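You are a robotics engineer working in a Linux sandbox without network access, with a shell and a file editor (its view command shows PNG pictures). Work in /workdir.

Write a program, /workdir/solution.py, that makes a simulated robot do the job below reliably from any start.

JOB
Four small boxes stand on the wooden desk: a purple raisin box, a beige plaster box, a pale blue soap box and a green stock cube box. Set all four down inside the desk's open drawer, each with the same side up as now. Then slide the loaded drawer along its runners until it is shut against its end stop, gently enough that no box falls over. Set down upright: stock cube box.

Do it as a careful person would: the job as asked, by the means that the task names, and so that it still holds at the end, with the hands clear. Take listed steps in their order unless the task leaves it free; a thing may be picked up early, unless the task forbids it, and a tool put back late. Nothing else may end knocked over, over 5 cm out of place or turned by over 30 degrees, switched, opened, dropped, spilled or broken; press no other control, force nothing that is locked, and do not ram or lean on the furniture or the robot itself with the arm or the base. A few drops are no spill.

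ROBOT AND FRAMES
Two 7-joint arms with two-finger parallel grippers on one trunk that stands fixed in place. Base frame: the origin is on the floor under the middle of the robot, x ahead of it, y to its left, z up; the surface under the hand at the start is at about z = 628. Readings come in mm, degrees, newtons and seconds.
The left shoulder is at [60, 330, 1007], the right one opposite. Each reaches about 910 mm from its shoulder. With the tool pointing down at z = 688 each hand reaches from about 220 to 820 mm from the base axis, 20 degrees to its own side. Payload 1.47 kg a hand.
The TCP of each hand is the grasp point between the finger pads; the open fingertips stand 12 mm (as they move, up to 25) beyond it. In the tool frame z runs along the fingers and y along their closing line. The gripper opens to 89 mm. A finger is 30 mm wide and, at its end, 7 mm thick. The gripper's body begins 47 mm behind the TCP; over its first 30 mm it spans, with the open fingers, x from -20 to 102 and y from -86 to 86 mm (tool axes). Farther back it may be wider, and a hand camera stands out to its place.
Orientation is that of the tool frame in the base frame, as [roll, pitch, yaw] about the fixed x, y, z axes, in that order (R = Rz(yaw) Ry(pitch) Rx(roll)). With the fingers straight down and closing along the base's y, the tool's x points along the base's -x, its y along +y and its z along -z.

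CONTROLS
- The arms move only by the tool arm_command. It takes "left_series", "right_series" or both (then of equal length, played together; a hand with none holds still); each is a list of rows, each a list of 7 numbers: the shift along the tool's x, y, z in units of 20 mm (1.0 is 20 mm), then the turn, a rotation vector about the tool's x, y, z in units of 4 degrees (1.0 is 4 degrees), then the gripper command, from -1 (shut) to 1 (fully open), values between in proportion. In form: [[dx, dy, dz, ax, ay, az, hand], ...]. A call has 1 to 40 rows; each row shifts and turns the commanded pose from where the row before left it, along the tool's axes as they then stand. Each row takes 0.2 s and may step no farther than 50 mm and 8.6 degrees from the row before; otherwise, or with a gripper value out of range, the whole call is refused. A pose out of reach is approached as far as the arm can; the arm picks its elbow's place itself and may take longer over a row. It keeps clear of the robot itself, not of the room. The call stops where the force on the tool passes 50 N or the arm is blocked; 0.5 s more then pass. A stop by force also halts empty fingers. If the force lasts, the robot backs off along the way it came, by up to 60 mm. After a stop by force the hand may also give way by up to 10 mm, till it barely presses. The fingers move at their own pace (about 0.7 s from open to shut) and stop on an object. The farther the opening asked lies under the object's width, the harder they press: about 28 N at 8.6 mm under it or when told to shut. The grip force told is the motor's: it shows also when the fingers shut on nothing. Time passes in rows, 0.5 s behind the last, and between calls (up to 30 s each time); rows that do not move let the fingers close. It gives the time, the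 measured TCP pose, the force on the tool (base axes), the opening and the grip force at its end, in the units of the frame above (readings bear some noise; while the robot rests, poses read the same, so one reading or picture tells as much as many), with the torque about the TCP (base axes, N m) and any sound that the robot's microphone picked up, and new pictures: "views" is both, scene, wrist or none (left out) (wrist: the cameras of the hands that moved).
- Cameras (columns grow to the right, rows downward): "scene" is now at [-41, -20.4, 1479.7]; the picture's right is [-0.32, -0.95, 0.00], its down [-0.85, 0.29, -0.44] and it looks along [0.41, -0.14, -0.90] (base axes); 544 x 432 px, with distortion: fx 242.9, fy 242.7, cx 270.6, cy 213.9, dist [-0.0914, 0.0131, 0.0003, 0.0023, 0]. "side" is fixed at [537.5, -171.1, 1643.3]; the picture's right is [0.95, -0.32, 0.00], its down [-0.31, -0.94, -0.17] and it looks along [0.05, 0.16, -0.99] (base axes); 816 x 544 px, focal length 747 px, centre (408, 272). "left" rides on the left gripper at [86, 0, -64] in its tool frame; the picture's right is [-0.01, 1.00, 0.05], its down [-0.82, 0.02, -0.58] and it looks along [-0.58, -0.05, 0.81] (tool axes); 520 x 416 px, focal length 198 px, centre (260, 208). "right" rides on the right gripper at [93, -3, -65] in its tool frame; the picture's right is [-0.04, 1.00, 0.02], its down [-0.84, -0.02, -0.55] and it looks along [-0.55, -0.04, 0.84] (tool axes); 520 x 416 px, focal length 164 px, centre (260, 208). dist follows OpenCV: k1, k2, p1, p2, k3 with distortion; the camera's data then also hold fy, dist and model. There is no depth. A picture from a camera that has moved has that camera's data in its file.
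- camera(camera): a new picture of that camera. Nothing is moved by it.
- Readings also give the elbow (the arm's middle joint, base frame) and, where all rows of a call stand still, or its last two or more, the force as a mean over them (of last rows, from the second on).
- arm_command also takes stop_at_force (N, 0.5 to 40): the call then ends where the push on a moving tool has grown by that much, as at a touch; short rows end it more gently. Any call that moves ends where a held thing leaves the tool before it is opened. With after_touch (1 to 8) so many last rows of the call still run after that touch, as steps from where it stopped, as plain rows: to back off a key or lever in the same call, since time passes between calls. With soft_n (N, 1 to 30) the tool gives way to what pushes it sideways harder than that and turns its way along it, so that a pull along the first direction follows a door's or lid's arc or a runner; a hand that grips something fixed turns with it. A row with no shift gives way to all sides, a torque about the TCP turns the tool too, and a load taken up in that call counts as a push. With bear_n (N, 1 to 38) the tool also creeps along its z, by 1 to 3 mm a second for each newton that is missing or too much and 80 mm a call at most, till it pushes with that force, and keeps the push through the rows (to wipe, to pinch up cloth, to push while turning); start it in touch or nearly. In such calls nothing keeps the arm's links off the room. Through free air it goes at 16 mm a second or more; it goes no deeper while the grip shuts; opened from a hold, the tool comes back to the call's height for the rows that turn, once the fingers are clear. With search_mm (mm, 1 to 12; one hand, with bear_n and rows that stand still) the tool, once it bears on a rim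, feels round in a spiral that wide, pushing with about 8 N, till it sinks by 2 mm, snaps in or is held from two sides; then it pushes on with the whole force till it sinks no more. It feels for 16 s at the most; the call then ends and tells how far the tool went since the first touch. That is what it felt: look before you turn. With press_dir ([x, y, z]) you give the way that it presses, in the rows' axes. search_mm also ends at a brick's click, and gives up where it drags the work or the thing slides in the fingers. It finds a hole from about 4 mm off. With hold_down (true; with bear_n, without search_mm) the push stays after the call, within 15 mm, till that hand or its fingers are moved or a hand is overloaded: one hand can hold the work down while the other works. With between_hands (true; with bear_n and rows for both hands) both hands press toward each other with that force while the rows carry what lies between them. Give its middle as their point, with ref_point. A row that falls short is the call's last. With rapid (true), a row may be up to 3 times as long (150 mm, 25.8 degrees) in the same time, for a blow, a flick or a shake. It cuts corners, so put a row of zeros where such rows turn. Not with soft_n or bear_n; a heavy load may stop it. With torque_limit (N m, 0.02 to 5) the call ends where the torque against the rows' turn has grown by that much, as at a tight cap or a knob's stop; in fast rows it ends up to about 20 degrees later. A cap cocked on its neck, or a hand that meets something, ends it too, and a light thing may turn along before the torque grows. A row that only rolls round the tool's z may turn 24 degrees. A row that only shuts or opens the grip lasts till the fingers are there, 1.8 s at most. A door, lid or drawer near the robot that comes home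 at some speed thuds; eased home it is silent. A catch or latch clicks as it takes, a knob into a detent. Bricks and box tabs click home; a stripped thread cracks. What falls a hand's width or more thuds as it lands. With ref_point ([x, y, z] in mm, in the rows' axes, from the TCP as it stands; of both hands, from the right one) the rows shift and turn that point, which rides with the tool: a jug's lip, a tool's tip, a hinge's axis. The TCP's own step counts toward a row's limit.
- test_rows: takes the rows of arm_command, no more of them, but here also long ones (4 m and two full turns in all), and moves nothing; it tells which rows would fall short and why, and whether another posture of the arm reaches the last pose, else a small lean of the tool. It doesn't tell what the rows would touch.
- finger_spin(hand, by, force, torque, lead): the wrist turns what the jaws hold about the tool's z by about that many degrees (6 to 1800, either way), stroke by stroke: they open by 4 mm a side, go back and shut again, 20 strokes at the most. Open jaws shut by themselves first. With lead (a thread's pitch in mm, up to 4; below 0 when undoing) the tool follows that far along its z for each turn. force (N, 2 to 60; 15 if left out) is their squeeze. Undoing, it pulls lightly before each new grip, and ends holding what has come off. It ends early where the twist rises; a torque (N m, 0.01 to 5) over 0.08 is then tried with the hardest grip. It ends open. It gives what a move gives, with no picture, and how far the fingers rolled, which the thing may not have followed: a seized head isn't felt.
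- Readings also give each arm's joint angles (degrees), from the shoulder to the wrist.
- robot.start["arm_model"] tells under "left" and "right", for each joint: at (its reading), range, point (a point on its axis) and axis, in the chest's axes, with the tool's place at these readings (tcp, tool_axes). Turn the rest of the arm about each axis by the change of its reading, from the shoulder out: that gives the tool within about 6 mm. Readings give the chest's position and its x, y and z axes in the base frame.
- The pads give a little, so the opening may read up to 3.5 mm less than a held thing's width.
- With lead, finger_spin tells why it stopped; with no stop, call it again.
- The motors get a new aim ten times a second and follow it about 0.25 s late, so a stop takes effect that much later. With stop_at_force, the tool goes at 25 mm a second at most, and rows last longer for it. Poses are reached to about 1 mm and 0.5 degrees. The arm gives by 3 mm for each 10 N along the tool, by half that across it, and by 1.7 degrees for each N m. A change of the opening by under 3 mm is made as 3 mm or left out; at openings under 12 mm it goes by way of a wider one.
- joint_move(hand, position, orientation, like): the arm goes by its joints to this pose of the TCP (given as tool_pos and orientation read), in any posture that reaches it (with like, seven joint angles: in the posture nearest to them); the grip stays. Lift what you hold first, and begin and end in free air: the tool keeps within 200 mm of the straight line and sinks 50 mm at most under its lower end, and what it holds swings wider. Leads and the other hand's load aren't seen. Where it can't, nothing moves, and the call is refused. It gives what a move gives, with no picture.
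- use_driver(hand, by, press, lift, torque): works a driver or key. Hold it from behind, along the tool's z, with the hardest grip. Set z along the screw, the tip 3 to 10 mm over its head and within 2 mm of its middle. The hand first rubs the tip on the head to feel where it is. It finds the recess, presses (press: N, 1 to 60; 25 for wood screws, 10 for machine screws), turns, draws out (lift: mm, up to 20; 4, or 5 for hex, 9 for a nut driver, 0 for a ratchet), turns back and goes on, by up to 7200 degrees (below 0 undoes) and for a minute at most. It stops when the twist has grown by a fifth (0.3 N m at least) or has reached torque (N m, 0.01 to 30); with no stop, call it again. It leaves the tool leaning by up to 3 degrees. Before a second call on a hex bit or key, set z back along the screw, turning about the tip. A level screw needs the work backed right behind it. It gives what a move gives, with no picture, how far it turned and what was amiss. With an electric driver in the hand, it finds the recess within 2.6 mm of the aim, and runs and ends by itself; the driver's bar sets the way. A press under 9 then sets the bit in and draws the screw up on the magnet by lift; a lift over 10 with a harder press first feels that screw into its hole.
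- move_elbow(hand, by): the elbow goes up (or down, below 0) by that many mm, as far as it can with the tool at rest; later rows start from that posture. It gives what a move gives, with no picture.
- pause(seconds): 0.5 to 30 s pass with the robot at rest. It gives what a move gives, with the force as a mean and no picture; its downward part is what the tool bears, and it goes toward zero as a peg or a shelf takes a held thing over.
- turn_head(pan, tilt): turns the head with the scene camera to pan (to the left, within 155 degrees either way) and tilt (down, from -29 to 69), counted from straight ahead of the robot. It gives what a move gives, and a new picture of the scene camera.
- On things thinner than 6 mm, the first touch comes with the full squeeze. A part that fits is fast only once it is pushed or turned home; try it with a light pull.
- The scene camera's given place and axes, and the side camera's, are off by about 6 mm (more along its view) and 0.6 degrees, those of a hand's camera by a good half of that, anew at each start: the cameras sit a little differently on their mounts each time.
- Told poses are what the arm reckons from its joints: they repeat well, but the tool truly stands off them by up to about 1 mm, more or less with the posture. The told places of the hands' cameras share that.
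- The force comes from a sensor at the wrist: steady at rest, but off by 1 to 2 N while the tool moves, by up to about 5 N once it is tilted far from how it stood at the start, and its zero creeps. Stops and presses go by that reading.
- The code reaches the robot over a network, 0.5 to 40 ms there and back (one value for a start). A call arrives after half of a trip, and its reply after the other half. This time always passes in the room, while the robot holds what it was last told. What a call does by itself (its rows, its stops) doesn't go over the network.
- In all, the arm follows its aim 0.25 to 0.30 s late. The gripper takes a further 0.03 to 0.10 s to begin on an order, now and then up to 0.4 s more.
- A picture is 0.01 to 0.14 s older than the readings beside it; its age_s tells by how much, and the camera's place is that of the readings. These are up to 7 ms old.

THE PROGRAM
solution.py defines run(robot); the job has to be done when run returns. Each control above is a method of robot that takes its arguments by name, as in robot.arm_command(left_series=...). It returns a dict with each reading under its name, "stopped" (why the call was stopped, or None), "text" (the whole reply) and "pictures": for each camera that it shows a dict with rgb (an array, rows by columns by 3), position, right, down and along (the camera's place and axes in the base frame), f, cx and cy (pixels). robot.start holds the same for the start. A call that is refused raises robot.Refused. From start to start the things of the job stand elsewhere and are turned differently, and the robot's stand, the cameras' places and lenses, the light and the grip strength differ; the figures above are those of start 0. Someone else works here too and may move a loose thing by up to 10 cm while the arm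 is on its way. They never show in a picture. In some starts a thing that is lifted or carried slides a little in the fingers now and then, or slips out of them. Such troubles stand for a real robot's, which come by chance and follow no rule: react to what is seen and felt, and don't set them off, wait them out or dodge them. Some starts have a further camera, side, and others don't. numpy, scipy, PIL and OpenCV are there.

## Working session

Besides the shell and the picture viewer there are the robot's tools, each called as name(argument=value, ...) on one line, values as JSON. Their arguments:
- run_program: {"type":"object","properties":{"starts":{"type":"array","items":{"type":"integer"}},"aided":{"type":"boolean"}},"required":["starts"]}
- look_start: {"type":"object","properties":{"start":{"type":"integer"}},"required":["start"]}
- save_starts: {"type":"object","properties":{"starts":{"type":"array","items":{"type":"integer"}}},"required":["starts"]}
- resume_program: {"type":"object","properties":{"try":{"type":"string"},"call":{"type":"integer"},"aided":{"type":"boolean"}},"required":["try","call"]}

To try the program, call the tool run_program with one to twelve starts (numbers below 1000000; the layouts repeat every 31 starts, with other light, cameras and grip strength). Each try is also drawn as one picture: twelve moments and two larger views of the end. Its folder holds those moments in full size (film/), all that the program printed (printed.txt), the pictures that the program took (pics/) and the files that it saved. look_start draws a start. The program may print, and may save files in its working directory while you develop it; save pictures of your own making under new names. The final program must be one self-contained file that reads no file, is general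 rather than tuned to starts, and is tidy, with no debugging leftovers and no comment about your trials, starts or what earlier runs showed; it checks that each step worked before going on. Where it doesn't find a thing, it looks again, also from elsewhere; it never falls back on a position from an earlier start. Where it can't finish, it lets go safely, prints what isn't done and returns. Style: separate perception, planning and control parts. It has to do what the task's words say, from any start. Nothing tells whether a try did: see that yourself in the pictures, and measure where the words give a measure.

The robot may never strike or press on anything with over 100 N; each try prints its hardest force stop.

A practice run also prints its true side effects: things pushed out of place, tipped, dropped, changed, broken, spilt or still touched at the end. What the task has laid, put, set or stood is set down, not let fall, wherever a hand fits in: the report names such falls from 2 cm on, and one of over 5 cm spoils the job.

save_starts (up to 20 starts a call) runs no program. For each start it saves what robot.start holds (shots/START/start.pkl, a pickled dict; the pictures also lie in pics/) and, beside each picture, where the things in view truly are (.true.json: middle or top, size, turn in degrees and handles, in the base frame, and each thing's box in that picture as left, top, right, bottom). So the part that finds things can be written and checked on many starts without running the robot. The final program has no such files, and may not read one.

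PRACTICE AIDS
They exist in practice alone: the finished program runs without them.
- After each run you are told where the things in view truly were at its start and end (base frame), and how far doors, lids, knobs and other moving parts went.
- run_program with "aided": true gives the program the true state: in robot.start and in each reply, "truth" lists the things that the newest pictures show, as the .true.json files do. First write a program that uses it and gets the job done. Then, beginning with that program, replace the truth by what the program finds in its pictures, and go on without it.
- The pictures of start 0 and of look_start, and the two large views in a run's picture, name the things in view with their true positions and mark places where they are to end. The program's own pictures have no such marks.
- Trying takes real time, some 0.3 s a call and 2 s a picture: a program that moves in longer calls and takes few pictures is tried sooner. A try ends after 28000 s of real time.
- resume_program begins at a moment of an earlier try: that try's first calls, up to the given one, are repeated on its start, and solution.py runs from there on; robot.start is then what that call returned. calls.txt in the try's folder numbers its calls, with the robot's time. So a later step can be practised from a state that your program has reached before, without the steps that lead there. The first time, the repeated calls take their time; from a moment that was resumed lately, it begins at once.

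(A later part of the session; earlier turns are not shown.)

View /workdir/v/a.png

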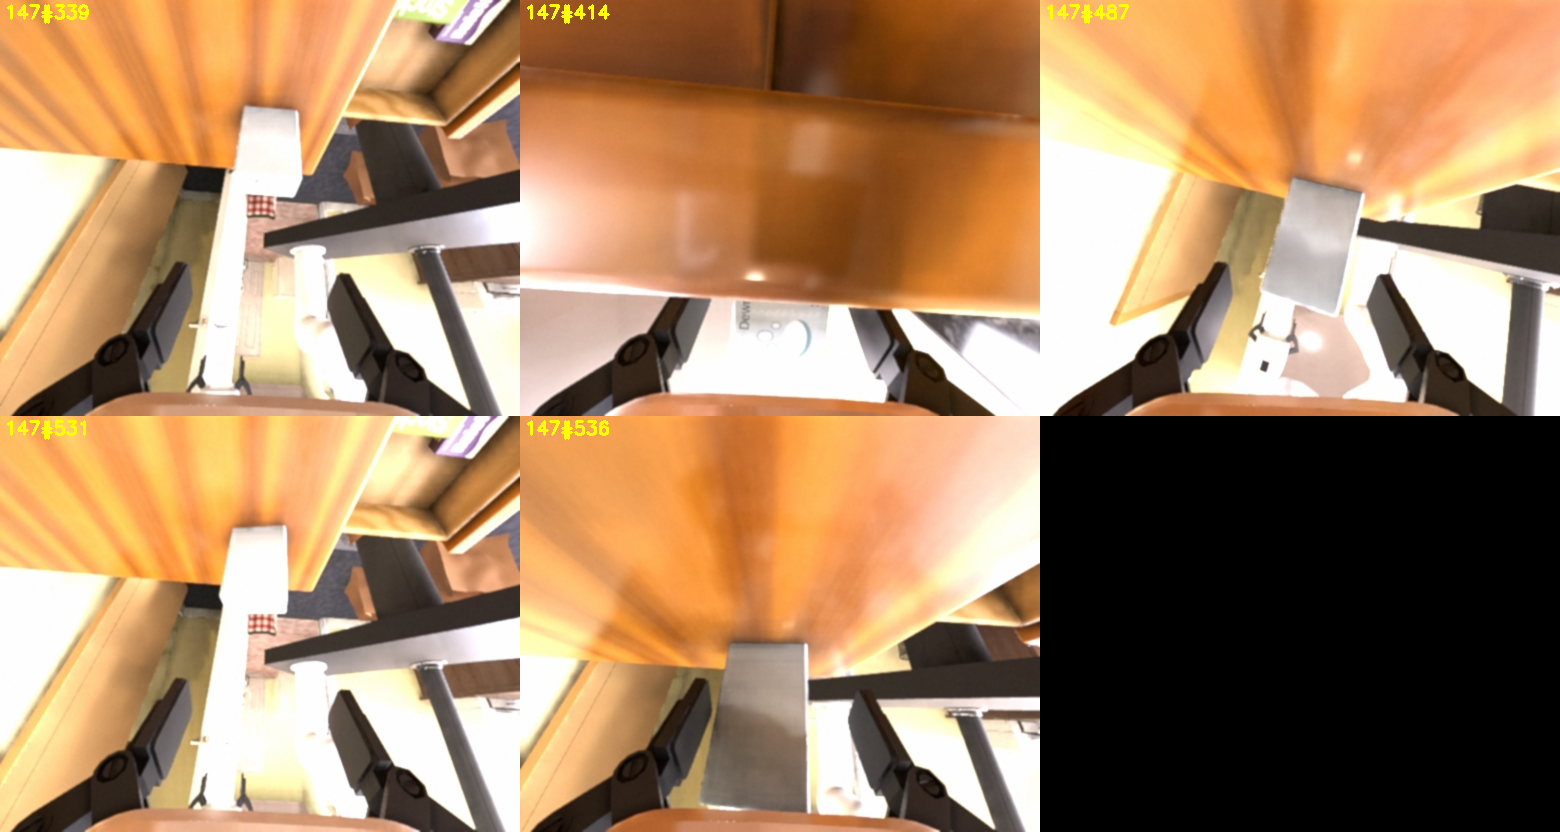

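```bash
cd /workdir && wc -l src/*.py && cat build.sh ed.py && cat src/a_geom.py src/b_models.py
```

```text
   155 src/a_geom.py
   373 src/b_models.py
   756 src/c_percept.py
   642 src/d_plan.py
   125 src/e_control.py
   417 src/f_job.py
  2468 total
#!/bin/bash
cd /workdir
if [ "$1" = final ]; then cat src/[a-f]_*.py | grep -v '#DEV$' > solution.py; else cat src/[a-f]_*.py devtail.py $2 > solution.py; fi
python -c "import solution" && wc -l solution.py
import glob
def sub(a,b,n=1):
    hit=[f for f in sorted(glob.glob('/workdir/src/*.py')) if a in open(f).read()]
    assert len(hit)==1,(a,hit)
    s=open(hit[0]).read(); assert s.count(a)==n,(a,s.count(a)); open(hit[0],'w').write(s.replace(a,b))
"""Put four small boxes into the desk's open drawer and slide the drawer shut.

The file has five parts: geometry and models, perception, planning, control, and the job.
Lengths are in mm and angles in radians, unless a name says otherwise.

The desk frame has its origin on the desk's top, at the front edge over the middle of the
drawer; its x runs toward the back of the desk, y to the left and z up.
"""
import functools
import itertools
from collections import Counter
from dataclasses import dataclass, field, replace

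import cv2
import numpy as np
from scipy import ndimage
from scipy.sparse.csgraph import dijkstra
from scipy.spatial.distance import cdist
from scipy.spatial.transform import Rotation

# ======================================================================================
# Geometry and models
# ======================================================================================

HANDS = ("left", "right")
DEG = np.pi / 180
X, Y, Z = np.eye(3)


def other(hand):
    return HANDS[1 - HANDS.index(hand)]


def shift(x=0.0, y=0.0, z=0.0):
    """A translation as a 4 x 4 pose; arrays give a stack of poses."""
    offset = np.stack(np.broadcast_arrays(x, y, z), -1)
    pose = np.tile(np.eye(4), offset.shape[:-1] + (1, 1))
    pose[..., :3, 3] = offset
    return pose


def turn(axis, angle):
    """A rotation about a unit axis as a 4 x 4 pose; an array gives a stack of poses."""
    k = np.zeros((4, 4))
    k[:3, :3] = [[0, -axis[2], axis[1]], [axis[2], 0, -axis[0]], [-axis[1], axis[0], 0]]
    angle = np.asarray(angle, float)[..., None, None]
    return np.eye(4) + np.sin(angle) * k + (1 - np.cos(angle)) * (k @ k)


def make_pose(position, rotation):
    pose = np.eye(4)
    pose[:3, :3], pose[:3, 3] = rotation, position
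    return pose


def level_pose(x, y, z, yaw):
    return shift(x, y, z) @ turn(Z, yaw)


def inverse(pose):
    return np.linalg.inv(pose)


def apply(pose, points):
    """Points (n, 3) carried by one pose or by a stack of poses."""
    return points @ np.swapaxes(pose[..., :3, :3], -1, -2) + pose[..., None, :3, 3]


def norm(vectors):
    return np.sqrt(np.einsum("...i,...i->...", vectors, vectors))


def rotation_vector(matrix):
    return Rotation.from_matrix(matrix).as_rotvec()


def between(start, end, steps):
    """Poses evenly along the straight way from start (left out) to end."""
    share = np.arange(1, steps + 1)[:, None] / steps
    poses = shift(*(start[:3, 3] + share * (end[:3, 3] - start[:3, 3])).T)
    swing = rotation_vector(start[:3, :3].T @ end[:3, :3])
    poses[:, :3, :3] = start[:3, :3] @ Rotation.from_rotvec(share * swing).as_matrix()
    return poses


def grid(*axes):
    """Every combination of the given values, as one flat array for each axis."""
    return [a.ravel() for a in np.meshgrid(*axes, indexing="ij")]


def lattice(xs, ys, z, step):
    """A table of points that covers a level rectangle."""
    x, y = np.meshgrid(*(np.arange(low, max(low, high) + 1e-6, step) for low, high in (xs, ys)),
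                       indexing="ij")
    return np.dstack([x, y, np.full(x.shape, z)])


def spread_out(points, ranked, count):
    """The first few of the ranked indices whose points lie well apart."""
    ranked, picked = np.array(ranked, int), []
    while len(ranked) and len(picked) < count:
        picked.append(ranked[0])
        ranked = ranked[norm(points[ranked] - points[ranked[0]]) > 35]
    return picked


CORNERS = np.array(list(itertools.product((-1.0, 1.0), repeat=3)))
EDGES = np.array([pair for pair in itertools.combinations(range(8), 2)
                  if norm(CORNERS[pair[0]] - CORNERS[pair[1]]) == 2])
ROLLS = [make_pose(0, np.round(axes)) for axes in Rotation.create_group("O").as_matrix()]


@dataclass(eq=False)
class Block:
    """A cuboid, by the pose of its middle and its half sizes."""
    pose: np.ndarray
    half: np.ndarray

    @staticmethod
    def spanning(frame, xs, ys, zs):
        ends = np.array([xs, ys, zs], float)
        return Block(frame @ shift(*ends.mean(1)), np.abs(ends[:, 1] - ends[:, 0]) / 2)

    def local(self, points):
        return (points - self.pose[:3, 3]) @ self.pose[:3, :3]

    def at(self, shares):
        """Points given in shares (-1 to 1) of the half sizes."""
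        return apply(self.pose, shares * self.half)

    def grown(self, by):
        return Block(self.pose, self.half + by)

    def distance(self, points):
        over = np.abs(self.local(points)) - self.half
        deepest = np.maximum(np.maximum(over[..., 0], over[..., 1]), over[..., 2])
        return norm(np.maximum(over, 0)) + np.minimum(deepest, 0)

    def edges(self, count):
        """For `count` points on each edge: place, step to the next, and the two faces' normals."""
        one, two = CORNERS[EDGES.T]
        shares = one + ((np.arange(count) + 0.5) / count)[:, None, None] * (two - one)
        faces = np.array([np.diag(middle)[middle != 0] for middle in (one + two) / 2])
        steps = (two - one) * self.half / count
        axes = np.concatenate([steps[:, None], faces], 1) @ self.pose[:3, :3].T
        return np.concatenate([self.at(shares.reshape(-1, 3))[:, None],
                               np.tile(axes, (count, 1, 1))], 1)

    def hides(self, eye, points):
        """Which of the points the block hides from the eye."""
        start = self.local(eye)
        ray = self.local(points) - start + 1e-9
        one, two = (-self.half - start) / ray, (self.half - start) / ray
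        enter, leave = np.minimum(one, two).max(-1), np.maximum(one, two).min(-1)
        return (enter < leave) & (enter < 1) & (leave > 0)


# ---- The things of the job ----

BOX_SIZES = {"raisin box": (60, 42, 22), "plaster box": (100, 65, 25),
             "soap box": (88, 56, 30), "stock cube box": (70, 30, 50)}
# In newtons: the cartons that are not filled tight would be dented by more.
GRIP_FORCES = {"raisin box": 12, "plaster box": 8, "soap box": 15, "stock cube box": 8}


def heading(pose):
    return np.arctan2(pose[1, 0], pose[0, 0])


@dataclass(eq=False)
class Box(Block):
    """A box, with its steepest axis as z. `up` is the side that has to end on top."""
    name: str = ""
    up: np.ndarray = field(default_factory=Z.copy)
    askew: bool = False     # it leans or lies on something

    @property
    def middle(self):
        return self.pose[:3, 3]

    @property
    def rolls_needed(self):
        """The quarter turns, each about the fingers' closing line, that bring it right side up."""
        if abs(self.up[2]) > 0.5:
            return 0 if self.up[2] > 0 else 2
        return 1 if 2 * self.half @ np.abs(np.cross(self.up, Z)) < WIDEST_GRIP else 2

    def recast(self, roll):
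        """The same box in the same place, with its axes named as they are after a roll."""
        axes = np.round(roll[:3, :3])
        return replace(self, pose=self.pose @ roll.T, half=np.abs(axes) @ self.half,
                       up=axes @ self.up)

    @property
    def measures(self):
        """The middle of its foot, its heading, pitch and roll, and its half sizes."""
        x, y, z = self.pose[2, :3]
        return np.r_[self.at(-Z)[0], heading(self.pose), -np.arcsin(x), np.arctan2(y, z), self.half]

    @measures.setter
    def measures(self, values):
        self.half = values[6:]
        self.pose = (level_pose(*values[:4]) @ turn(Y, values[4]) @ turn(X, values[5])
                     @ shift(z=self.half[2]))

    def expected(self):
        """What the measures are taken to be before any picture, and how nearly."""
        half = np.sort(BOX_SIZES[self.name])[np.argsort(np.argsort(self.half))] / 2
        leaning = np.full(2, 0.3 if self.askew else 1e-5)
        return (np.r_[self.measures[:4], self.measures[4:6] * self.askew, half],
                np.r_[20, 20, 20, 0.3, leaning, 0.02 * half])

    def parts(self):
        """The blocks to trace in pictures, with their colours (if plain) and points to an edge."""
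        top = Block(self.pose @ shift(z=self.half[2]), self.half * (1, 1, 1e-3))
        return [(self, None, 6), (top, None, 11)]


def outline_balls(half):
    """Points over the surface of a cuboid, as balls without a radius."""
    shares = np.array(grid(*[np.linspace(-1, 1, int(h // 12) + 2) for h in half])).T
    shares = shares[(np.abs(shares) == 1).any(1)]
    return np.c_[shares * half, np.zeros(len(shares))]


@dataclass(eq=False)
class Desk:
    """The desk and its drawer. The sizes are first guesses, which the pictures refine."""
    frame: np.ndarray
    opening: float
    floor: float = -108.0
    left_end: float = 282.0
    slab: float = 27.0
    front_half: float = 217.0
    front_top: float = -30.5
    wall_half: float = 211.5
    wall_top: float = -46.0

    SIZES = ("floor", "left_end", "slab", "front_half", "front_top", "wall_half", "wall_top")
    USUAL_HEIGHT = 740.0
    FRONT_THICK = 19.0
    FRONT_HIGH = 88.0
    WALL = 12.0
    DEPTH = 700.0
    RECESS = 17.0       # of the shut drawer's face behind the desk's edge

    @property
    def measures(self):
        return np.r_[self.frame[:3, 3], heading(self.frame), self.opening,
                     [getattr(self, size) for size in self.SIZES]]

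    @measures.setter
    def measures(self, values):
        self.frame, self.opening = level_pose(*values[:4]), values[4]
        vars(self).update(zip(self.SIZES, values[5:]))

    def expected(self):
        x, y, _, yaw, opening = self.measures[:5]
        sizes = np.array([getattr(Desk, size) for size in self.SIZES])
        return (np.r_[x, y, self.USUAL_HEIGHT, yaw, opening, sizes],
                np.r_[20, 20, 5, 0.1, 20, 1 + 0.01 * np.abs(sizes)])

    def parts(self):
        near_top = self.block((0, 1200), (-700, self.left_end), (-self.slab, 0))
        body = self.block((self.face + self.FRONT_THICK, 200), (-self.wall_half, self.wall_half),
                          (self.floor - 8, self.wall_top))
        return [(near_top, ("veneer",), 60), (self.front(), ("veneer",), 16),
                (body, ("lining",), 24)]

    @property
    def face(self):
        return self.RECESS - self.opening

    @property
    def inside(self):
        """The x and y ranges of the drawer's floor that lie open to above."""
        half = self.wall_half - self.WALL
        return (self.face + self.FRONT_THICK + self.WALL, 0.0), (-half, half)

    def block(self, xs, ys, zs):
        return Block.spanning(self.frame, xs, ys, zs)

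    def to_base(self, points):
        return np.asarray(points, float) @ self.frame[:3, :3].T + self.frame[:3, 3]

    def local(self, points):
        return (points - self.frame[:3, 3]) @ self.frame[:3, :3]

    def top(self):
        return self.block((0, self.DEPTH), (-900, self.left_end), (-self.slab, 0))

    def front(self):
        return self.block((self.face, self.face + self.FRONT_THICK),
                          (-self.front_half, self.front_half),
                          (self.front_top - self.FRONT_HIGH, self.front_top))

    def walls(self):
        (near, _), (_, half) = self.inside
        heights = (self.floor - 8, self.wall_top)
        sides = [self.block((near - self.WALL, 60), (s * half, s * (half + self.WALL)), heights)
                 for s in (-1, 1)]
        return sides + [self.block((near - self.WALL, near), (-half, half), heights)]

    def knob(self):
        middle = self.front_top - self.FRONT_HIGH / 2
        return self.block((self.face - 33, self.face), (-14, 14), (middle - 14, middle + 14))

    def supports(self):
        """The desk's top and the drawer's floor."""
        (near, _), ys = self.inside
        return [self.top(), self.block((near, 60), ys, (self.floor - 15, self.floor))]

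    def underframe(self):
        return self.block((self.RECESS, self.DEPTH), (-900, self.left_end - 10), (-700, -self.slab))

    def flanks(self):
        """The underframe to either side of the drawer."""
        return [self.block((self.RECESS - 5, self.DEPTH), ys, (-700, -self.slab))
                for ys in ((-900, -self.wall_half), (self.wall_half, self.left_end - 10))]

    def fittings(self):
        return [self.front(), self.knob(), *self.walls(), self.underframe()]

    def screens(self):
        """What can hide the inside of the drawer."""
        return [self.top(), self.front(), *self.walls()]

    def keep_out(self):
        """Room that the job does not need, and where other furniture stands."""
        return [self.block((-500, 60), (-1500, -390), (-700, 290)),     # the seat at the desk
                self.block((50, 700), (-1500, -180), (0, 220)),         # the far end of the top
                self.block((510, 700), (-1500, 60), (0, 500)),          # the back of the top
                self.block((680, 900), (-1500, 2000), (-700, 1500)),    # the wall
                self.block((130, 700), (830, 2000), (-700, 1500))]      # the doorway

    def unexplored(self):
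        """Room where things may stand, for as long as it has not been looked over."""
        return [self.block((0, 700), (-900, 30), (0, 230)),
                self.block((-380, 700), (-300, 350), (-200, 110))]

    def beneath(self, point):
        """The nearest spot on the top or well within the drawer, in the desk frame."""
        x, y, _ = self.local(point)
        return (x, y, 0.0) if x > 25 else (self.inside[0][0] / 2, np.clip(y, -120, 120), self.floor)

    def holds(self, box):
        """Whether the box is in the drawer."""
        x, y, z = self.local(box.middle)
        return x > self.face and abs(y) < self.wall_half and z < 0

    def shuts_over(self, box):
        return self.holds(box) and self.local(box.at(CORNERS))[:, 2].max() < self.wall_top + 10

    def way_out(self, box):
        """The shift that takes a box in the drawer from under the top, so that it can rise."""
        under = max(self.local(box.at(CORNERS))[:, 0].max() + 6, 0) * self.holds(box)
        return min(under, 4) * Z - under * self.frame[:3, 0]


# ---- The robot ----

FULL_GAP = 88.8
WIDEST_GRIP = 80.0
DOWN = turn(Y, np.pi)


def knuckle_angle(gap):
    return np.arcsin((gap / 2 - 9) / 55)


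def fingertip(gap):
    """How far the fingertips stand beyond the TCP; the linkage swings them out as it shuts."""
    return 55 * np.cos(knuckle_angle(gap)) - 30


def pad_balls(gap):
    """The finger pads as rows of x, y, z and radius in the tool frame."""
    x, y, back = grid((-12.8, -4.3, 4.3, 12.8), (-1, 1), (3.2, 12, 22, 34))
    return np.c_[x, y * (gap / 2 + 3.2), fingertip(gap) - back, np.full(x.size, 3.2)]


def linkage_balls(gap):
    """What carries the pads."""
    tip, side, swing = fingertip(gap), gap / 2, knuckle_angle(gap) + 22 * DEG
    half = [(x, side + 8.5, tip - back, 4) for x in (-5, 5) for back in (14, 24, 34)]
    half += [(x, side + 11, tip - 46, 7) for x in (-9, 0, 9)]
    half += [(0, side + 18.5, tip - 53.5, 9), (0, side + 26, tip - 61, 9)]
    half += [(0, 35 + r * np.sin(swing), r * np.cos(swing) - 91, 11) for r in (30, 49)]
    return np.array(half + [(x, -y, z, r) for x, y, z, r in half])


def housing_balls(lens):
    """The gripper's body and what is mounted on it, given the camera's pose on the tool."""
    balls = [(x, y, -57, 13) for x in (-13, 13) for y in (-39, -13, 13, 39)]
    balls += [(x, y, -80, 21) for x in (-9, 9) for y in (-32, 0, 32)]
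    balls += [(x, y, -106, 26) for x in (-8, 8) for y in (-26, 0, 26)]
    balls += [(x, y, -132, 31) for x in (-7, 7) for y in (-18, 18)]
    balls += [(-46, y, z, 14) for y in (-7, 7) for z in (-91, -111)]
    balls += [(0, 0, -163, 41), (0, -44, -165, 14)]
    camera = lens[:3, 3] - 15 * lens[:3, 2]
    balls += [(*(camera + s * ([35, 0, -124] - camera)), 10) for s in (0.4, 0.6, 0.8)]
    return np.array(balls + [(*camera, 25)])


def carried(pose, balls):
    """Centres and radii of balls that ride on a pose or on a stack of poses."""
    return apply(pose, balls[:, :3]), balls[:, 3]


class Arm:
    """Kinematics and shape of one arm. The methods take stacks of postures or poses."""

    # Link number, centre (from the shoulder, with all joints at zero) and radius.
    SHAPE = [(1, 0, 0, 0, 68), (1, 0, 0, 80, 58), (1, 0, 0, 150, 56), (2, 0, 0, 220, 56),
             (2, 52, -22, 293, 56), (2, 52, 22, 293, 56), (3, -22, 0, 345, 56),
             (3, -25, 0, 410, 56), (4, -25, 0, 470, 58), (4, -25, 0, 530, 58),
             (4, -25, 0, 585, 60), (4, -25, -22, 636, 50), (4, -25, 22, 636, 50),
             (5, -101, 0, 628, 47), (5, -101, 0, 672, 45), (5, -70, 0, 660, 45)]
    LEVER = 300.0   # the shift that weighs as much as a turn of one radian

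    def __init__(self, model, chest, lens):
        self.rest = np.radians(model["at"])
        low, high = np.radians(model["range"]).T
        self.low, self.high = low + 8 * DEG, high - 8 * DEG
        self.low[[3, 5]] = 34 * DEG, -45 * DEG      # neither stretched out nor folded up
        self.high[[3, 5]] = 165 * DEG, 150 * DEG
        self.points = apply(chest, np.array(model["point"], float))
        axes = np.array(model["axis"], float) @ chest[:3, :3].T
        self.axes = axes / norm(axes)[:, None]
        tool_axes = Rotation.from_matrix(np.array(model["tool_axes"]).T).as_matrix()
        self.rest_tool = chest @ make_pose(model["tcp"], tool_axes)
        self.shoulder = self.points[0]
        self.sense = np.sign(self.axes[0, 2])
        self.lens = lens
        self.housing = housing_balls(lens)
        zero = self.links(np.zeros(7))
        self.shape = [(link, apply(inverse(zero[link]), (self.shoulder + centre)[None]))
                      for link, *centre, _ in self.SHAPE]
        self.radii = np.array([ball[-1] for ball in self.SHAPE], float)

    def links(self, q):
        """The motion of each link away from the rest posture."""
        frames, frame = [], np.eye(4)
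        for i, (point, axis) in enumerate(zip(self.points, self.axes)):
            step = turn(axis, q[..., i] - self.rest[i])
            step[..., :3, 3] = point - step[..., :3, :3] @ point
            frame = frame @ step
            frames.append(frame)
        return frames

    def tool(self, q):
        return self.links(q)[-1] @ self.rest_tool

    def hand_balls(self, gap):
        return np.vstack([pad_balls(gap), linkage_balls(gap), self.housing])

    def link_balls(self, q):
        frames = self.links(q)
        return np.concatenate([apply(frames[i], at) for i, at in self.shape], -2), self.radii

    def coarse_balls(self, q):
        """The whole arm in one posture, for the other arm to keep away from."""
        hand = np.array([(0, 0, -130, 65), (0, -40, -40, 62), (0, 40, -40, 62), (85, 0, -82, 40)])
        return np.vstack([np.column_stack(self.link_balls(q)),
                          np.column_stack(carried(self.tool(q), hand))])

    def _correction(self, q, goals, free):
        """One damped least-squares step toward the goals, and the distance left."""
        frames = np.stack(self.links(q), 1)
        tool = frames[:, -1] @ self.rest_tool
        axes = np.einsum("njab,jb->nja", frames[..., :3, :3], self.axes)
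        points = np.einsum("njab,jb->nja", frames[..., :3, :3], self.points) + frames[..., :3, 3]
        sweep = np.cross(axes, tool[:, None, :3, 3] - points) / self.LEVER
        columns = np.concatenate([sweep, axes], -1) * free[..., None]
        error = np.c_[(goals[:, :3, 3] - tool[:, :3, 3]) / self.LEVER,
                      rotation_vector(goals[:, :3, :3] @ tool[:, :3, :3].transpose(0, 2, 1))]
        square = columns.transpose(0, 2, 1) @ columns + 3e-4 * np.eye(6)
        step = (columns @ np.linalg.solve(square, error[..., None]))[..., 0]
        step *= np.minimum(1, 0.45 / (np.abs(step).max(1, keepdims=True) + 1e-9))
        return step, norm(error) * self.LEVER

    def solve(self, goals, seeds=None, slack=0.0, rounds=16):
        """Postures for the goals, from the seeds or else with the elbow up, and which reach."""
        q = self.elbow_up(goals) if seeds is None else np.broadcast_to(seeds, (len(goals), 7))
        q, free = q.copy(), np.ones((len(goals), 7))
        low, high = self.low - slack, self.high + slack
        busy = np.arange(len(goals))
        for _ in range(rounds):
            step, left = self._correction(q[busy], goals[busy], free[busy])
            busy, step = busy[left > 0.2], step[left > 0.2]
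            if not len(busy):
                break
            wanted = q[busy] + step
            q[busy] = np.clip(wanted, low, high)
            free[busy] = np.where(q[busy] == wanted, 1.0, 0.02)
        return q, ~np.isin(np.arange(len(goals)), busy)

    def follow(self, q, ways):
        """The postures along straight moves, given as (step, move, 4, 4), and which get through."""
        postures, through = [], np.ones(len(q), bool)
        for goals in ways:
            q, reached = self.solve(goals, q, slack=4 * DEG, rounds=6)
            through &= reached & (np.minimum(q - self.low, self.high - q).min(1) > -3.9 * DEG)
            postures.append(q)
        return np.array(postures), through

    def elbow_up(self, goals):
        """Rough postures for the goals, with the arm in a vertical plane."""
        wrist = goals[:, :3, 3] - 247 * goals[:, :3, 2] - self.shoulder
        bearing = np.arctan2(wrist[:, 1], wrist[:, 0])
        outward = goals[:, 0, 2] * np.cos(bearing) + goals[:, 1, 2] * np.sin(bearing)
        q = np.tile(np.radians([0.0, 15, 0, 105, 0, 60, 0]), (len(goals), 1))
        q[:, 0] = self.sense * bearing
        q[:, 5] -= np.arctan2(outward, -goals[:, 2, 2])
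        rest = self.tool(q)[:, :3, :3].transpose(0, 2, 1) @ goals[:, :3, :3]
        roll = np.arctan2(rest[:, 1, 0] - rest[:, 0, 1], rest[:, 0, 0] + rest[:, 1, 1])
        q[:, 6] = self.sense * roll
        return np.clip(q, self.low, self.high)

    def strain(self, q):
        """A cost for postures that are near a limit, stretched, or have the elbow swung out."""
        frames = self.links(q)
        elbow = apply(frames[2], self.points[3:4])[..., 0, :] - self.shoulder
        wrist = apply(frames[3], self.points[4:5])[..., 0, :] - self.shoulder
        across = np.cross(elbow, wrist)
        swung = np.abs(across[..., 2]) / norm(across)
        room = np.minimum(q - self.low, self.high - q)
        return (np.maximum(1 - room / (15 * DEG), 0) ** 2).sum(-1) * 1.5 + 4 * swung ** 2
```

```bash
cd /workdir && sed -n 1,480p src/c_percept.py
```

```text
# ======================================================================================
# Perception
# ======================================================================================

# A tone is log(red / green), log(green / blue) and the log of the brightness against the
# desk's. A printed or shaded surface shows the tones of streaks: from, to and spread.
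TOP_TONE, FLOOR_TONE, GREY_TONE = (0.48, 0.68, 0.0), (0.28, 0.43, 0.25), (0.08, 0.06, 4.5)
PALETTE = {
    "veneer": [((0.40, 0.45, 0.20), (0.62, 1.10, -0.60), (0.04, 0.15, 0.24)),
               ((0.45, 0.50, 0.10), (0.28, 0.24, 0.50), (0.035, 0.07, 0.15))],
    "lining": [((0.23, 0.36, 0.45), (0.35, 0.56, -0.20), (0.025, 0.07, 0.22))],
    "dark": [((0.02, 0.02, -0.35), (0.15, 0.13, -1.60), (0.06, 0.07, 0.22))],
    "paper": [((0.00, 0.03, 0.85), (0.13, 0.30, 0.80), (0.05, 0.07, 0.22))],
    "blue": [((-0.11, -0.03, 0.80), (0.02, 0.04, 0.20), (0.05, 0.055, 0.20))],
    "purple": [((0.12, -0.08, 0.40), (0.48, -0.50, -0.40), (0.07, 0.10, 0.30))],
    "maroon": [((0.18, 0.13, 0.55), (0.78, 0.32, -0.35), (0.07, 0.08, 0.22))],
    "green": [((-0.04, 0.33, 0.55), (-0.12, 1.20, -0.10), (0.06, 0.09, 0.20)),
              ((0.02, 0.45, 0.10), (0.08, 1.00, -0.80), (0.07, 0.17, 0.22))]}
WOOD = ("veneer", "lining")
BOX_COLOURS = {"raisin box": ("purple",), "plaster box": ("paper", "maroon"),
               "soap box": ("paper", "blue"), "stock cube box": ("green",)}


def streak_likelihood(tones, start, end, spread):
    start, end, spread = np.float32([start, end, spread])
    way, offset = (end - start) / spread, (tones - start) / spread
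    along = offset @ way
    share = np.clip(along / (way @ way), 0, 1)
    square = norm(offset) ** 2 - 2 * share * along + share ** 2 * (way @ way)
    return (1 + square / 6) ** -4.5 / (spread.prod() * (2.35 + norm(way)))


def sample(image, pixels):
    """The image's values at a table of pixel places."""
    return cv2.remap(image, np.float32(pixels), None, cv2.INTER_LINEAR,
                     borderMode=cv2.BORDER_REPLICATE)


def camera_pose(picture):
    axes = np.c_[picture["right"], picture["down"], picture["along"]]
    return make_pose(picture["position"], Rotation.from_matrix(axes).as_matrix())


class Mount:
    """How far a camera sits off its told place: a shift and a turn, in its own axes."""

    def __init__(self, millimetres, degrees):
        self.spread = np.r_[millimetres * np.array([1, 1, 2]), np.full(3, degrees * DEG)]
        self.offset = np.eye(4)

    @property
    def measures(self):
        return np.r_[self.offset[:3, 3], rotation_vector(self.offset[:3, :3])]

    @measures.setter
    def measures(self, values):
        self.offset = make_pose(values[:3], Rotation.from_rotvec(values[3:]).as_matrix())

    def expected(self):
        return np.zeros(6), self.spread


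@dataclass(eq=False)
class Fingertips:
    """The ends of a hand's fingers. Their known place tells how its camera is mounted."""
    tool: np.ndarray
    gap: float
    measures: tuple = ()

    def expected(self):
        return (), ()

    def _pads(self, start, end):
        tip, side = fingertip(self.gap), self.gap / 2
        return [Block.spanning(self.tool, (-13.7, 15.2), (s * side, s * (side + 7.6)),
                               (tip - start, tip - end)) for s in (-1, 1)]

    def parts(self):
        return [(pad, None, 14) for pad in self._pads(2.2, 32)]

    def roots(self):
        """Where the pads join the rest of the fingers and have no outline."""
        return [root.grown(4) for root in self._pads(32, 32)]


class View:
    """One picture, with its camera and with the robot's own parts masked out."""

    STRIDE = 4

    def __init__(self, picture, mount, robot_balls, fingertips=None):
        self.mount, self.fingertips = mount, fingertips
        self.told = camera_pose(picture)
        self.focal = np.array([picture["f"], picture.get("fy", picture["f"])])
        self.centre = np.array([picture["cx"], picture["cy"]]) - 0.5
        self.distortion = np.array(picture.get("dist", np.zeros(5)), float)
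        self.rgb = cv2.GaussianBlur(np.asarray(picture["rgb"], np.float32), (0, 0), 0.6)
        self.rgb *= max(1.0, 190 / (np.percentile(self.rgb, 99) + 1))
        self.size = np.array(self.rgb.shape[1::-1])
        red, green, blue = np.moveaxis(np.log(self.rgb + 8), -1, 0)
        self.tones = np.dstack([red - green, green - blue, (red + green + blue) / 3])
        steps = np.clip((self.tones - (-0.5, -0.8, 2.2)) / (0.05, 0.08, 0.11), 0, 31).astype(int)
        self.bins = steps @ (32 * 32, 32, 1)
        self.rays = self._rays()
        self.unmasked = self._unmasked(robot_balls)
        self.shares = {}

    @property
    def pose(self):
        return self.told @ self.mount.offset

    @property
    def eye(self):
        return self.pose[:3, 3]

    def _rays(self):
        columns, rows = (np.arange(0, n, self.STRIDE) + self.STRIDE / 2 for n in self.size)
        flat = (np.stack(np.meshgrid(columns, rows), -1) - self.centre) / self.focal
        rays = cv2.undistortPoints(flat.reshape(-1, 1, 2), np.eye(3), self.distortion)[:, 0]
        rays = np.c_[rays, np.ones(len(rays))].reshape(len(rows), len(columns), 3)
        return rays / norm(rays)[..., None]

    def _unmasked(self, balls):
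        centres, radii = apply(inverse(self.pose), balls[:, :3]), balls[:, 3] + 3
        edge = np.sqrt(np.maximum(norm(centres) ** 2 - radii ** 2, 0))
        return ~(self.rays @ centres[edge > 0].T > edge[edge > 0]).any(-1)

    def local(self, points):
        return (points - self.eye) @ self.pose[:3, :3]

    def project(self, points):
        """Pixel places of points; those behind or far beside the camera land off the picture."""
        local = self.local(points)
        flat = local[..., :2] / np.maximum(local[..., 2:], 1e-3)
        if self.distortion.any():
            k1, k2, p1, p2, k3 = self.distortion
            x, y = np.moveaxis(np.clip(flat, -2, 2), -1, 0)
            r = x * x + y * y
            bend = np.stack([2 * p1 * x * y + p2 * (r + 2 * x * x),
                             2 * p2 * x * y + p1 * (r + 2 * y * y)], -1)
            scale = 1 + r * (k1 + r * (k2 + r * k3))
            flat = np.where(r[..., None] < 4, flat * scale[..., None] + bend, flat)
        return np.clip(flat, -50, 50) * self.focal + self.centre

    def open_at(self, pixels):
        inside = ((pixels > 2) & (pixels < self.size - 3)).all(-1)
        cells = (np.clip(pixels, 0, self.size - 1) / self.STRIDE).astype(int)
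        return inside & self.unmasked[cells[..., 1], cells[..., 0]]

    def shows(self, points, past=()):
        """Which points are in the picture, hidden neither by the robot nor by the given blocks."""
        shown = self.open_at(self.project(points))
        for block in past:
            shown &= ~block.hides(self.eye, points)
        return shown

    def tint(self):
        """The colour of the light, taken from what is nearly grey."""
        smooth = cv2.blur(self.tones, (5, 5))[::3, ::3]
        grey = smooth[(np.abs(smooth - GREY_TONE) < (0.17, 0.22, 0.9)).all(-1)]
        return (np.median(np.vstack([grey, GREY_TONE]), 0) - GREY_TONE) * (1, 1, 0)

    def brownness(self, least=0.21, most=1.0):
        """From 1 for browns with a redness in this range to -1 for all other tones."""
        red, yellow, light = np.moveaxis(self.tones - np.float32(self.tint()), -1, 0)
        margins = [(red - least) / 0.05, (most - red) / 0.08, (yellow - 0.24) / 0.07,
                   (light - 3.5) / 0.2]
        return np.clip(np.minimum.reduce(margins), -1, 1)

    def sort_colours(self, desk):
        """Applies the palette, with the wood's shade and the exposure taken from the desk."""
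        top = desk.to_base(lattice((10, 420), (-30, desk.left_end - 10), 0, 12))
        near = min(desk.face + 30, -12)
        floor = desk.to_base(lattice((near, 0), desk.inside[1], desk.floor + 1, 12))
        brown, casts = self.brownness(), []
        for points, tone, past in ((top, TOP_TONE, []), (floor, FLOOR_TONE, desk.screens())):
            pixels = self.project(points)
            wood = self.shows(points, past) & (sample(brown, pixels) > -0.5)
            casts.append(sample(self.tones, pixels)[wood] - tone)
        casts = np.vstack(casts + [np.tile((0, 0, 4.4), (5, 1))])
        of_wood = np.median(casts, 0) * (1, 0.5, 1)
        of_light, odds = 0.9 * self.tint() + of_wood * Z, {}
        for name, streaks in PALETTE.items():
            tones = self.tones - np.float32(of_wood if name in WOOD else of_light)
            odds[name] = np.mean([streak_likelihood(tones, *streak) for streak in streaks], 0)
        total = sum(odds.values()) + 0.1
        self.shares = {name: np.float32(part / total) for name, part in odds.items()}

    def share(self, names):
        """For each pixel, the chance that it shows one of the named surfaces."""
        return sum(self.shares[name] for name in names)

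    def _silhouette(self, block):
        outline = cv2.convexHull(np.int32(self.project(block.at(CORNERS)).round()))
        return cv2.fillConvexPoly(np.zeros(self.size[::-1], np.uint8), outline, 1) > 0

    def figure(self, block, of_robot):
        """For each pixel, the chance that it shows the block, by the tones in it and around it."""
        tells = of_robot | (cv2.resize(np.uint8(self.unmasked), tuple(self.size)) > 0)
        within = tells & self._silhouette(block.grown(-1))
        around = tells & self._silhouette(block.grown(14)) & ~self._silhouette(block.grown(1))
        counts = [np.bincount(self.bins[part], minlength=32 ** 3) / (part.sum() + 1)
                  for part in (within, around)]
        inner, outer = (ndimage.gaussian_filter(c.reshape(32, 32, 32), 0.8) + 2e-5 for c in counts)
        return np.float32(inner / (inner + outer)).ravel()[self.bins]

    def drop_image(self):
        """Frees the pixels; what was traced in them needs only the camera."""
        self.rgb = self.tones = self.bins = self.shares = None


def overlay(views, images, points):
    """What each view's image holds at a table of points; NaN where it does not show them."""
    return np.array([np.where(view.shows(points), sample(image, view.project(points)), np.nan)
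                     for view, image in zip(views, images)])


def consensus(layers):
    """Agreement of overlaid evidence, in which a no weighs more than a yes."""
    known = ~np.isnan(layers)
    weights = known * np.where(layers < 0, 2.5, 1.0)
    return (weights * np.nan_to_num(layers)).sum(0) / np.maximum(weights.sum(0), 1)


# ---- Fitting models to edges ----

@dataclass
class Trace:
    """Where points of a thing's outline were found in one view."""
    view: View
    thing: object
    index: np.ndarray       # into the thing's edge points
    pixels: np.ndarray
    normals: np.ndarray
    sureness: np.ndarray    # from 0, where no edge showed, to 1
    spread: np.ndarray      # in pixels

    def errors(self, points):
        away = self.view.project(points) - self.pixels
        return (away * self.normals).sum(1) / self.spread

    def agrees(self, tolerance=1.2):
        errors = self.errors(edge_points(self.thing)[self.index])
        return (self.sureness > 0.3) & (np.abs(errors) < tolerance)


def edge_points(thing):
    return np.vstack([block.edges(count)[:, 0] for block, _, count in thing.parts()])


def trace_outline(view, thing, reach, screens, backdrops):
    """Looks for a thing's outline within `reach` mm of where the model has it.

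    Points are left out where a screen hides them or a backdrop of like colour lies behind them.
    """
    found, first = [], 0
    for block, colours, count in thing.parts():
        edges = block.edges(count)
        points, sight = edges[:, 0], edges[:, 0] - view.eye
        facing = np.einsum("nfi,ni->nf", edges[:, 2:], sight) < 0
        depth = view.local(points)[:, 2]
        usable = (facing[:, 0] != facing[:, 1]) & (depth > 40)
        apart = norm(view.project(points + edges[:, 1]) - view.project(points))
        usable &= (np.arange(len(edges)) // len(EDGES) + 1) % np.ceil(2.0 / (apart + 1e-6)) == 0
        own = thing is view.fingertips
        usable &= own | view.shows(points)
        for screen in screens:
            usable &= ~screen.hides(view.eye, points - 4 * sight / norm(sight)[:, None])
        for backdrop in backdrops:
            usable &= ~backdrop.hides(view.eye, points + 0.6 * sight)
        index = np.flatnonzero(usable)
        if len(index):
            figure = view.share(colours) if colours else view.figure(block, own)
            pixels, normals, sureness, spread = find_edges(view, edges[index], figure, reach)
            sureness *= own | view.open_at(pixels + 2 * normals)
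            found.append((index + first, pixels, normals, sureness, spread))
        first += len(edges)
    return [Trace(view, thing, *map(np.concatenate, zip(*found)))] if found else []


def trace_scene(views, desk, boxes, reach):
    traces = []
    for view in views:
        screens = [screen.grown(-1) for screen in desk.screens()] + desk.keep_out()
        traces += trace_outline(view, desk, reach, screens, desk.flanks() + boxes)
        if tips := view.fingertips:
            traces += trace_outline(view, tips, min(reach, 6), tips.roots(), [])
        for box in boxes:
            screens = [screen.grown(4) for screen in desk.screens()] if desk.holds(box) else []
            others = [b.grown(3) for b in boxes if b is not box]
            traces += trace_outline(view, box, reach, screens + [box.grown(-1)], others)
    return traces


def find_edges(view, edges, figure, reach):
    """Across each edge point, the sharpest step from the figure to its ground."""
    points = edges[:, 0]
    pixels = view.project(points)
    along = view.project(points + 0.1 * edges[:, 1]) - pixels
    along /= norm(along)[:, None] + 1e-9
    normals = along @ [[0, 1], [-1, 0]]
    outward = view.project(points + edges[:, 2] + edges[:, 3]) - pixels
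    normals *= np.sign((normals * outward).sum(1))[:, None]
    scale = view.focal[0] / view.local(points)[:, 2]
    limit = np.clip(reach * scale, 2.5, 25)
    steps = np.arange(-limit.max() - 4, limit.max() + 4, 0.4)
    lines = pixels[:, None] + steps[:, None] * normals[:, None]
    band = [lines + side * along[:, None] for side in (-1.5, 0, 1.5)]
    inside, rgb = (np.mean([sample(image, line) for line in band], 0)
                   for image in (figure, view.rgb))
    contrast = ndimage.correlate1d(inside, np.r_[np.ones(10), 0, -np.ones(10)] / 10, axis=1)
    sharpness = norm(np.gradient(rgb, axis=1)) + 1.5
    merit = np.maximum(contrast, 0) ** 1.5 * sharpness * (np.abs(steps) < limit[:, None])
    best = np.arange(len(points)), merit.argmax(1)
    sureness = np.clip((contrast[best] - 0.15) / 0.4, 0, 1)
    return lines[best], normals, sureness, np.hypot(1.0, scale)


def adjust(traces, desk, tolerance):
    """Moves the things and the cameras' mounts so that the outlines fall on their traces."""
    things = list(dict.fromkeys([desk] + [trace.thing for trace in traces]))
    unknowns = things + list(dict.fromkeys(trace.view.mount for trace in traces))
    ends = np.cumsum([len(unknown.measures) for unknown in unknowns])
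    columns = dict(zip(unknowns, np.split(np.arange(ends[-1]), ends[:-1])))
    for _ in range(3):
        values = np.concatenate([unknown.measures for unknown in unknowns])
        expected, spread = np.hstack([unknown.expected() for unknown in unknowns])
        rows, errors = [np.diag(1 / spread)], [(values - expected) / spread]
        for box in (thing for thing in things if isinstance(thing, Box) and not thing.askew):
            resting = np.zeros((1, len(values)))    # its foot less the height of what it stands on
            resting[0, [columns[box][2], 2, 5]] = 4, -4, -4 * desk.holds(box)
            rows.append(resting)
            errors.append(resting @ values)
        shapes = {thing: edge_motions(thing) for thing in things}
        for trace in traces:
            points, motions = (part[trace.index] for part in shapes[trace.thing])
            error = trace.errors(points)
            pull = np.stack([trace.errors(points + 0.1 * a) - error for a in (X, Y, Z)], 1) / 0.1
            twist = np.cross(points - trace.view.eye, pull)
            axes = trace.view.pose[:3, :3]
            row = np.zeros((len(points), len(values)))
            row[:, columns[trace.thing]] = np.einsum("ni,nik->nk", pull, motions)
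            row[:, columns[trace.view.mount]] = -np.c_[pull @ axes, twist @ axes]
            weight = trace.sureness / (1 + (error / tolerance) ** 2)
            rows.append(row * weight[:, None])
            errors.append(error * weight)
        rows, errors = np.vstack(rows), np.concatenate(errors)
        values = values - np.linalg.solve(rows.T @ rows, rows.T @ errors)
        for unknown in unknowns:
            unknown.measures = values[columns[unknown]]


def edge_motions(thing):
    """A thing's edge points, and how they move with each of its measures."""
    points, probe = edge_points(thing), replace(thing)
    motions = np.zeros(points.shape + (len(thing.measures),))
    for i, step in enumerate(1e-3 * np.eye(len(thing.measures))):
        probe.measures = thing.measures + step
        motions[..., i] = (edge_points(probe) - points) / 1e-3
    return points, motions


def support(traces, thing, tolerance=1.2):
    """The share of a thing's outline that showed where the model has it, and of how many points."""
    agrees = [a for trace in traces if trace.thing is thing for a in trace.agrees(tolerance)]
    return sum(agrees) / max(len(agrees), 1), len(agrees)


# ---- Finding the desk ----

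def guess_desks(views):
    """Rough places for the desk, each with a score up to 1, from its outline seen from above."""
    cell = 10.0
    plane = lattice((-500, 1500), (-1300, 1300), Desk.USUAL_HEIGHT, cell)
    top, lining, drawer = (
        np.float32(consensus(overlay(views, [v.brownness(*red) for v in views], plane - drop * Z)))
        for drop, red in ((0, (0.33, 1)), (45, (0.21, 0.48)), (45, (0.21, 1))))
    offsets = lattice((-600, 600), (-600, 600), 0, cell)
    end, half = Desk.left_end, Desk.front_half
    patches = [(top, 2.0, (10, 480), (20, end - 5)), (top, 1.0, (10, 480), (end - 60, end - 5)),
               (top, 1.0, (0, 40), (-450, end - 5)), (top, -2.0, (-80, 480), (end + 5, end + 80)),
               (lining, 2.0, (-150, -10), (25 - half, half - 25)),
               (drawer, 1.0, (-170, 0), (5 - half, half - 5)),
               (drawer, -0.7, (-400, -310), (-half, half)),
               (drawer, -0.7, (-260, -10), (half + 5, half + 70)),
               (drawer, -1.0, (-260, -10), (-half - 70, -half - 5))]
    yaws, scores = np.arange(0, 360, 3) * DEG, []
    for axes in turn(Z, yaws)[:, :3, :3]:
        x, y, _ = np.moveaxis(offsets @ axes, -1, 0)
        score = 0
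        for layer in (top, lining, drawer):
            masks = [(weight, (x > xs[0]) & (x < xs[1]) & (y > ys[0]) & (y < ys[1]))
                     for which, weight, xs, ys in patches if which is layer]
            kernel = sum(weight * mask / mask.sum() for weight, mask in masks)
            score = score + cv2.filter2D(layer, -1, kernel, borderType=cv2.BORDER_CONSTANT)
        within_reach = (plane @ axes[:, 0] > 100) & (norm(plane[..., :2]) < 1100)
        scores.append(score * within_reach / sum(abs(patch[1]) for patch in patches))
    scores = np.array(scores)
    for _ in range(4):
        k, *spot = np.unravel_index(scores.argmax(), scores.shape)
        origin = plane[tuple(spot)]
        yield Desk(level_pose(*origin, yaws[k]), 190.0), scores.max()
        scores[(np.cos(yaws - yaws[k]) > 0.9)[:, None, None] & (norm(plane - origin) < 120)] = 0


def find_opening(views, desk):
    """How far the drawer stands out, roughly: where most of its outline shows."""
    def merit(opening):
        traces = trace_scene(views, replace(desk, opening=opening), [], 10)
        return sum((trace.sureness - 0.5).sum() for trace in traces)

    return max(np.arange(0, 380, 12.0), key=merit)


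def find_clutter(views, desk, boxes):
    """Blocks for the tall things, which stand where no view shows the desk's top or a box."""
    cell, height, margin = 2.0, 200.0, 4.0
    table = lattice((0, 480), (-200, desk.left_end - 4), 0, cell)
    points = desk.to_base(table)
    glossy = WOOD + ("maroon",)     # where the top mirrors the light, it turns pink
    wood = overlay(views, [view.share(glossy) for view in views], points)
    for layer, view in zip(wood, views):
        layer[~view.shows(points, [box.grown(3) for box in boxes])] = np.nan
    bare = (wood >= 0.5).any(0)
    covered = (wood < 0.5).any(0) & ~bare
    trust = np.clip((table[..., 1] + 110) / 50, 0.03, 1)    # the far side is seen at a slant only
    blocks = []
    while (depth := ndimage.distance_transform_edt(np.pad(covered, 1))[1:-1, 1:-1]).max() > 8:
        seed = np.unravel_index(depth.argmax(), depth.shape)
        yaw, ranges = best_rectangle(trust * (1.0 * covered - bare - 0.05), seed)
        xs, ys = cell * ranges + (-margin, margin)
        frame = desk.frame @ level_pose(*table[seed], yaw)
        blocks.append(Block.spanning(frame, xs, ys, (0, height)))
        covered &= blocks[-1].distance(points + Z) > 0
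    return blocks


def best_rectangle(evidence, seed):
    """The turn and the ranges, in cells from the seed, of the rectangle with most evidence."""
    reach, fits = 120, []
    offsets = lattice((-reach, reach), (-reach, reach), 0, 1)
    evidence = np.pad(evidence, 1, constant_values=-0.05)
    for yaw in np.arange(90) * DEG:
        turned = sample(evidence.T, offsets @ turn(Z, yaw)[:2, :3].T + seed + 1)
        ranges = reach + np.array([(-5, 5), (-5, 5)])
        for axis in (0, 1, 0, 1):
            running = np.moveaxis(turned, axis, 0)[:, slice(*ranges[1 - axis])].sum(1).cumsum()
            ranges[axis] = running[:reach].argmin() + 1, running[reach:].argmax() + reach + 1
        fits.append((np.ptp(running[ranges[1] - 1]), yaw, ranges - reach - 0.5))
    return max(fits)[1:]


# ---- Finding the boxes ----

LEVELS = "top", "drawer"
STANDS = [0, 1, 2], [0, 2, 1], [1, 2, 0]    # flat, on edge, on end: the order of the sides


class BoxSearch:
    """Searches views for boxes on the desk's top or in the drawer, beside the known ones."""

    def __init__(self, views, desk, in_drawer, known):
        self.views, self.desk, self.known = views, desk, known
        self.random = np.random.default_rng(0)
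        self.level = desk.floor if in_drawer else 0.0
        self.area = desk.inside if in_drawer else ((0, 480), (-170, desk.left_end))
        self.ground = WOOD if in_drawer else ("veneer",)
        self.weights = [self._weights(view, in_drawer) for view in views]

    def _weights(self, view, in_drawer):
        """How much each pixel tells: nothing where the robot, the desk or a box is in the way."""
        desk, eye = self.desk, self.desk.local(view.eye)
        rays = view.rays @ (desk.frame[:3, :3].T @ view.pose[:3, :3]).T
        height = desk.wall_top if in_drawer else 25.0
        hits = eye + rays * (height - eye[2]) / np.minimum(rays[..., 2:], -1e-3)
        low, high = np.array(self.area).T
        outside = np.maximum(low - hits[..., :2], hits[..., :2] - high)
        if in_drawer:
```

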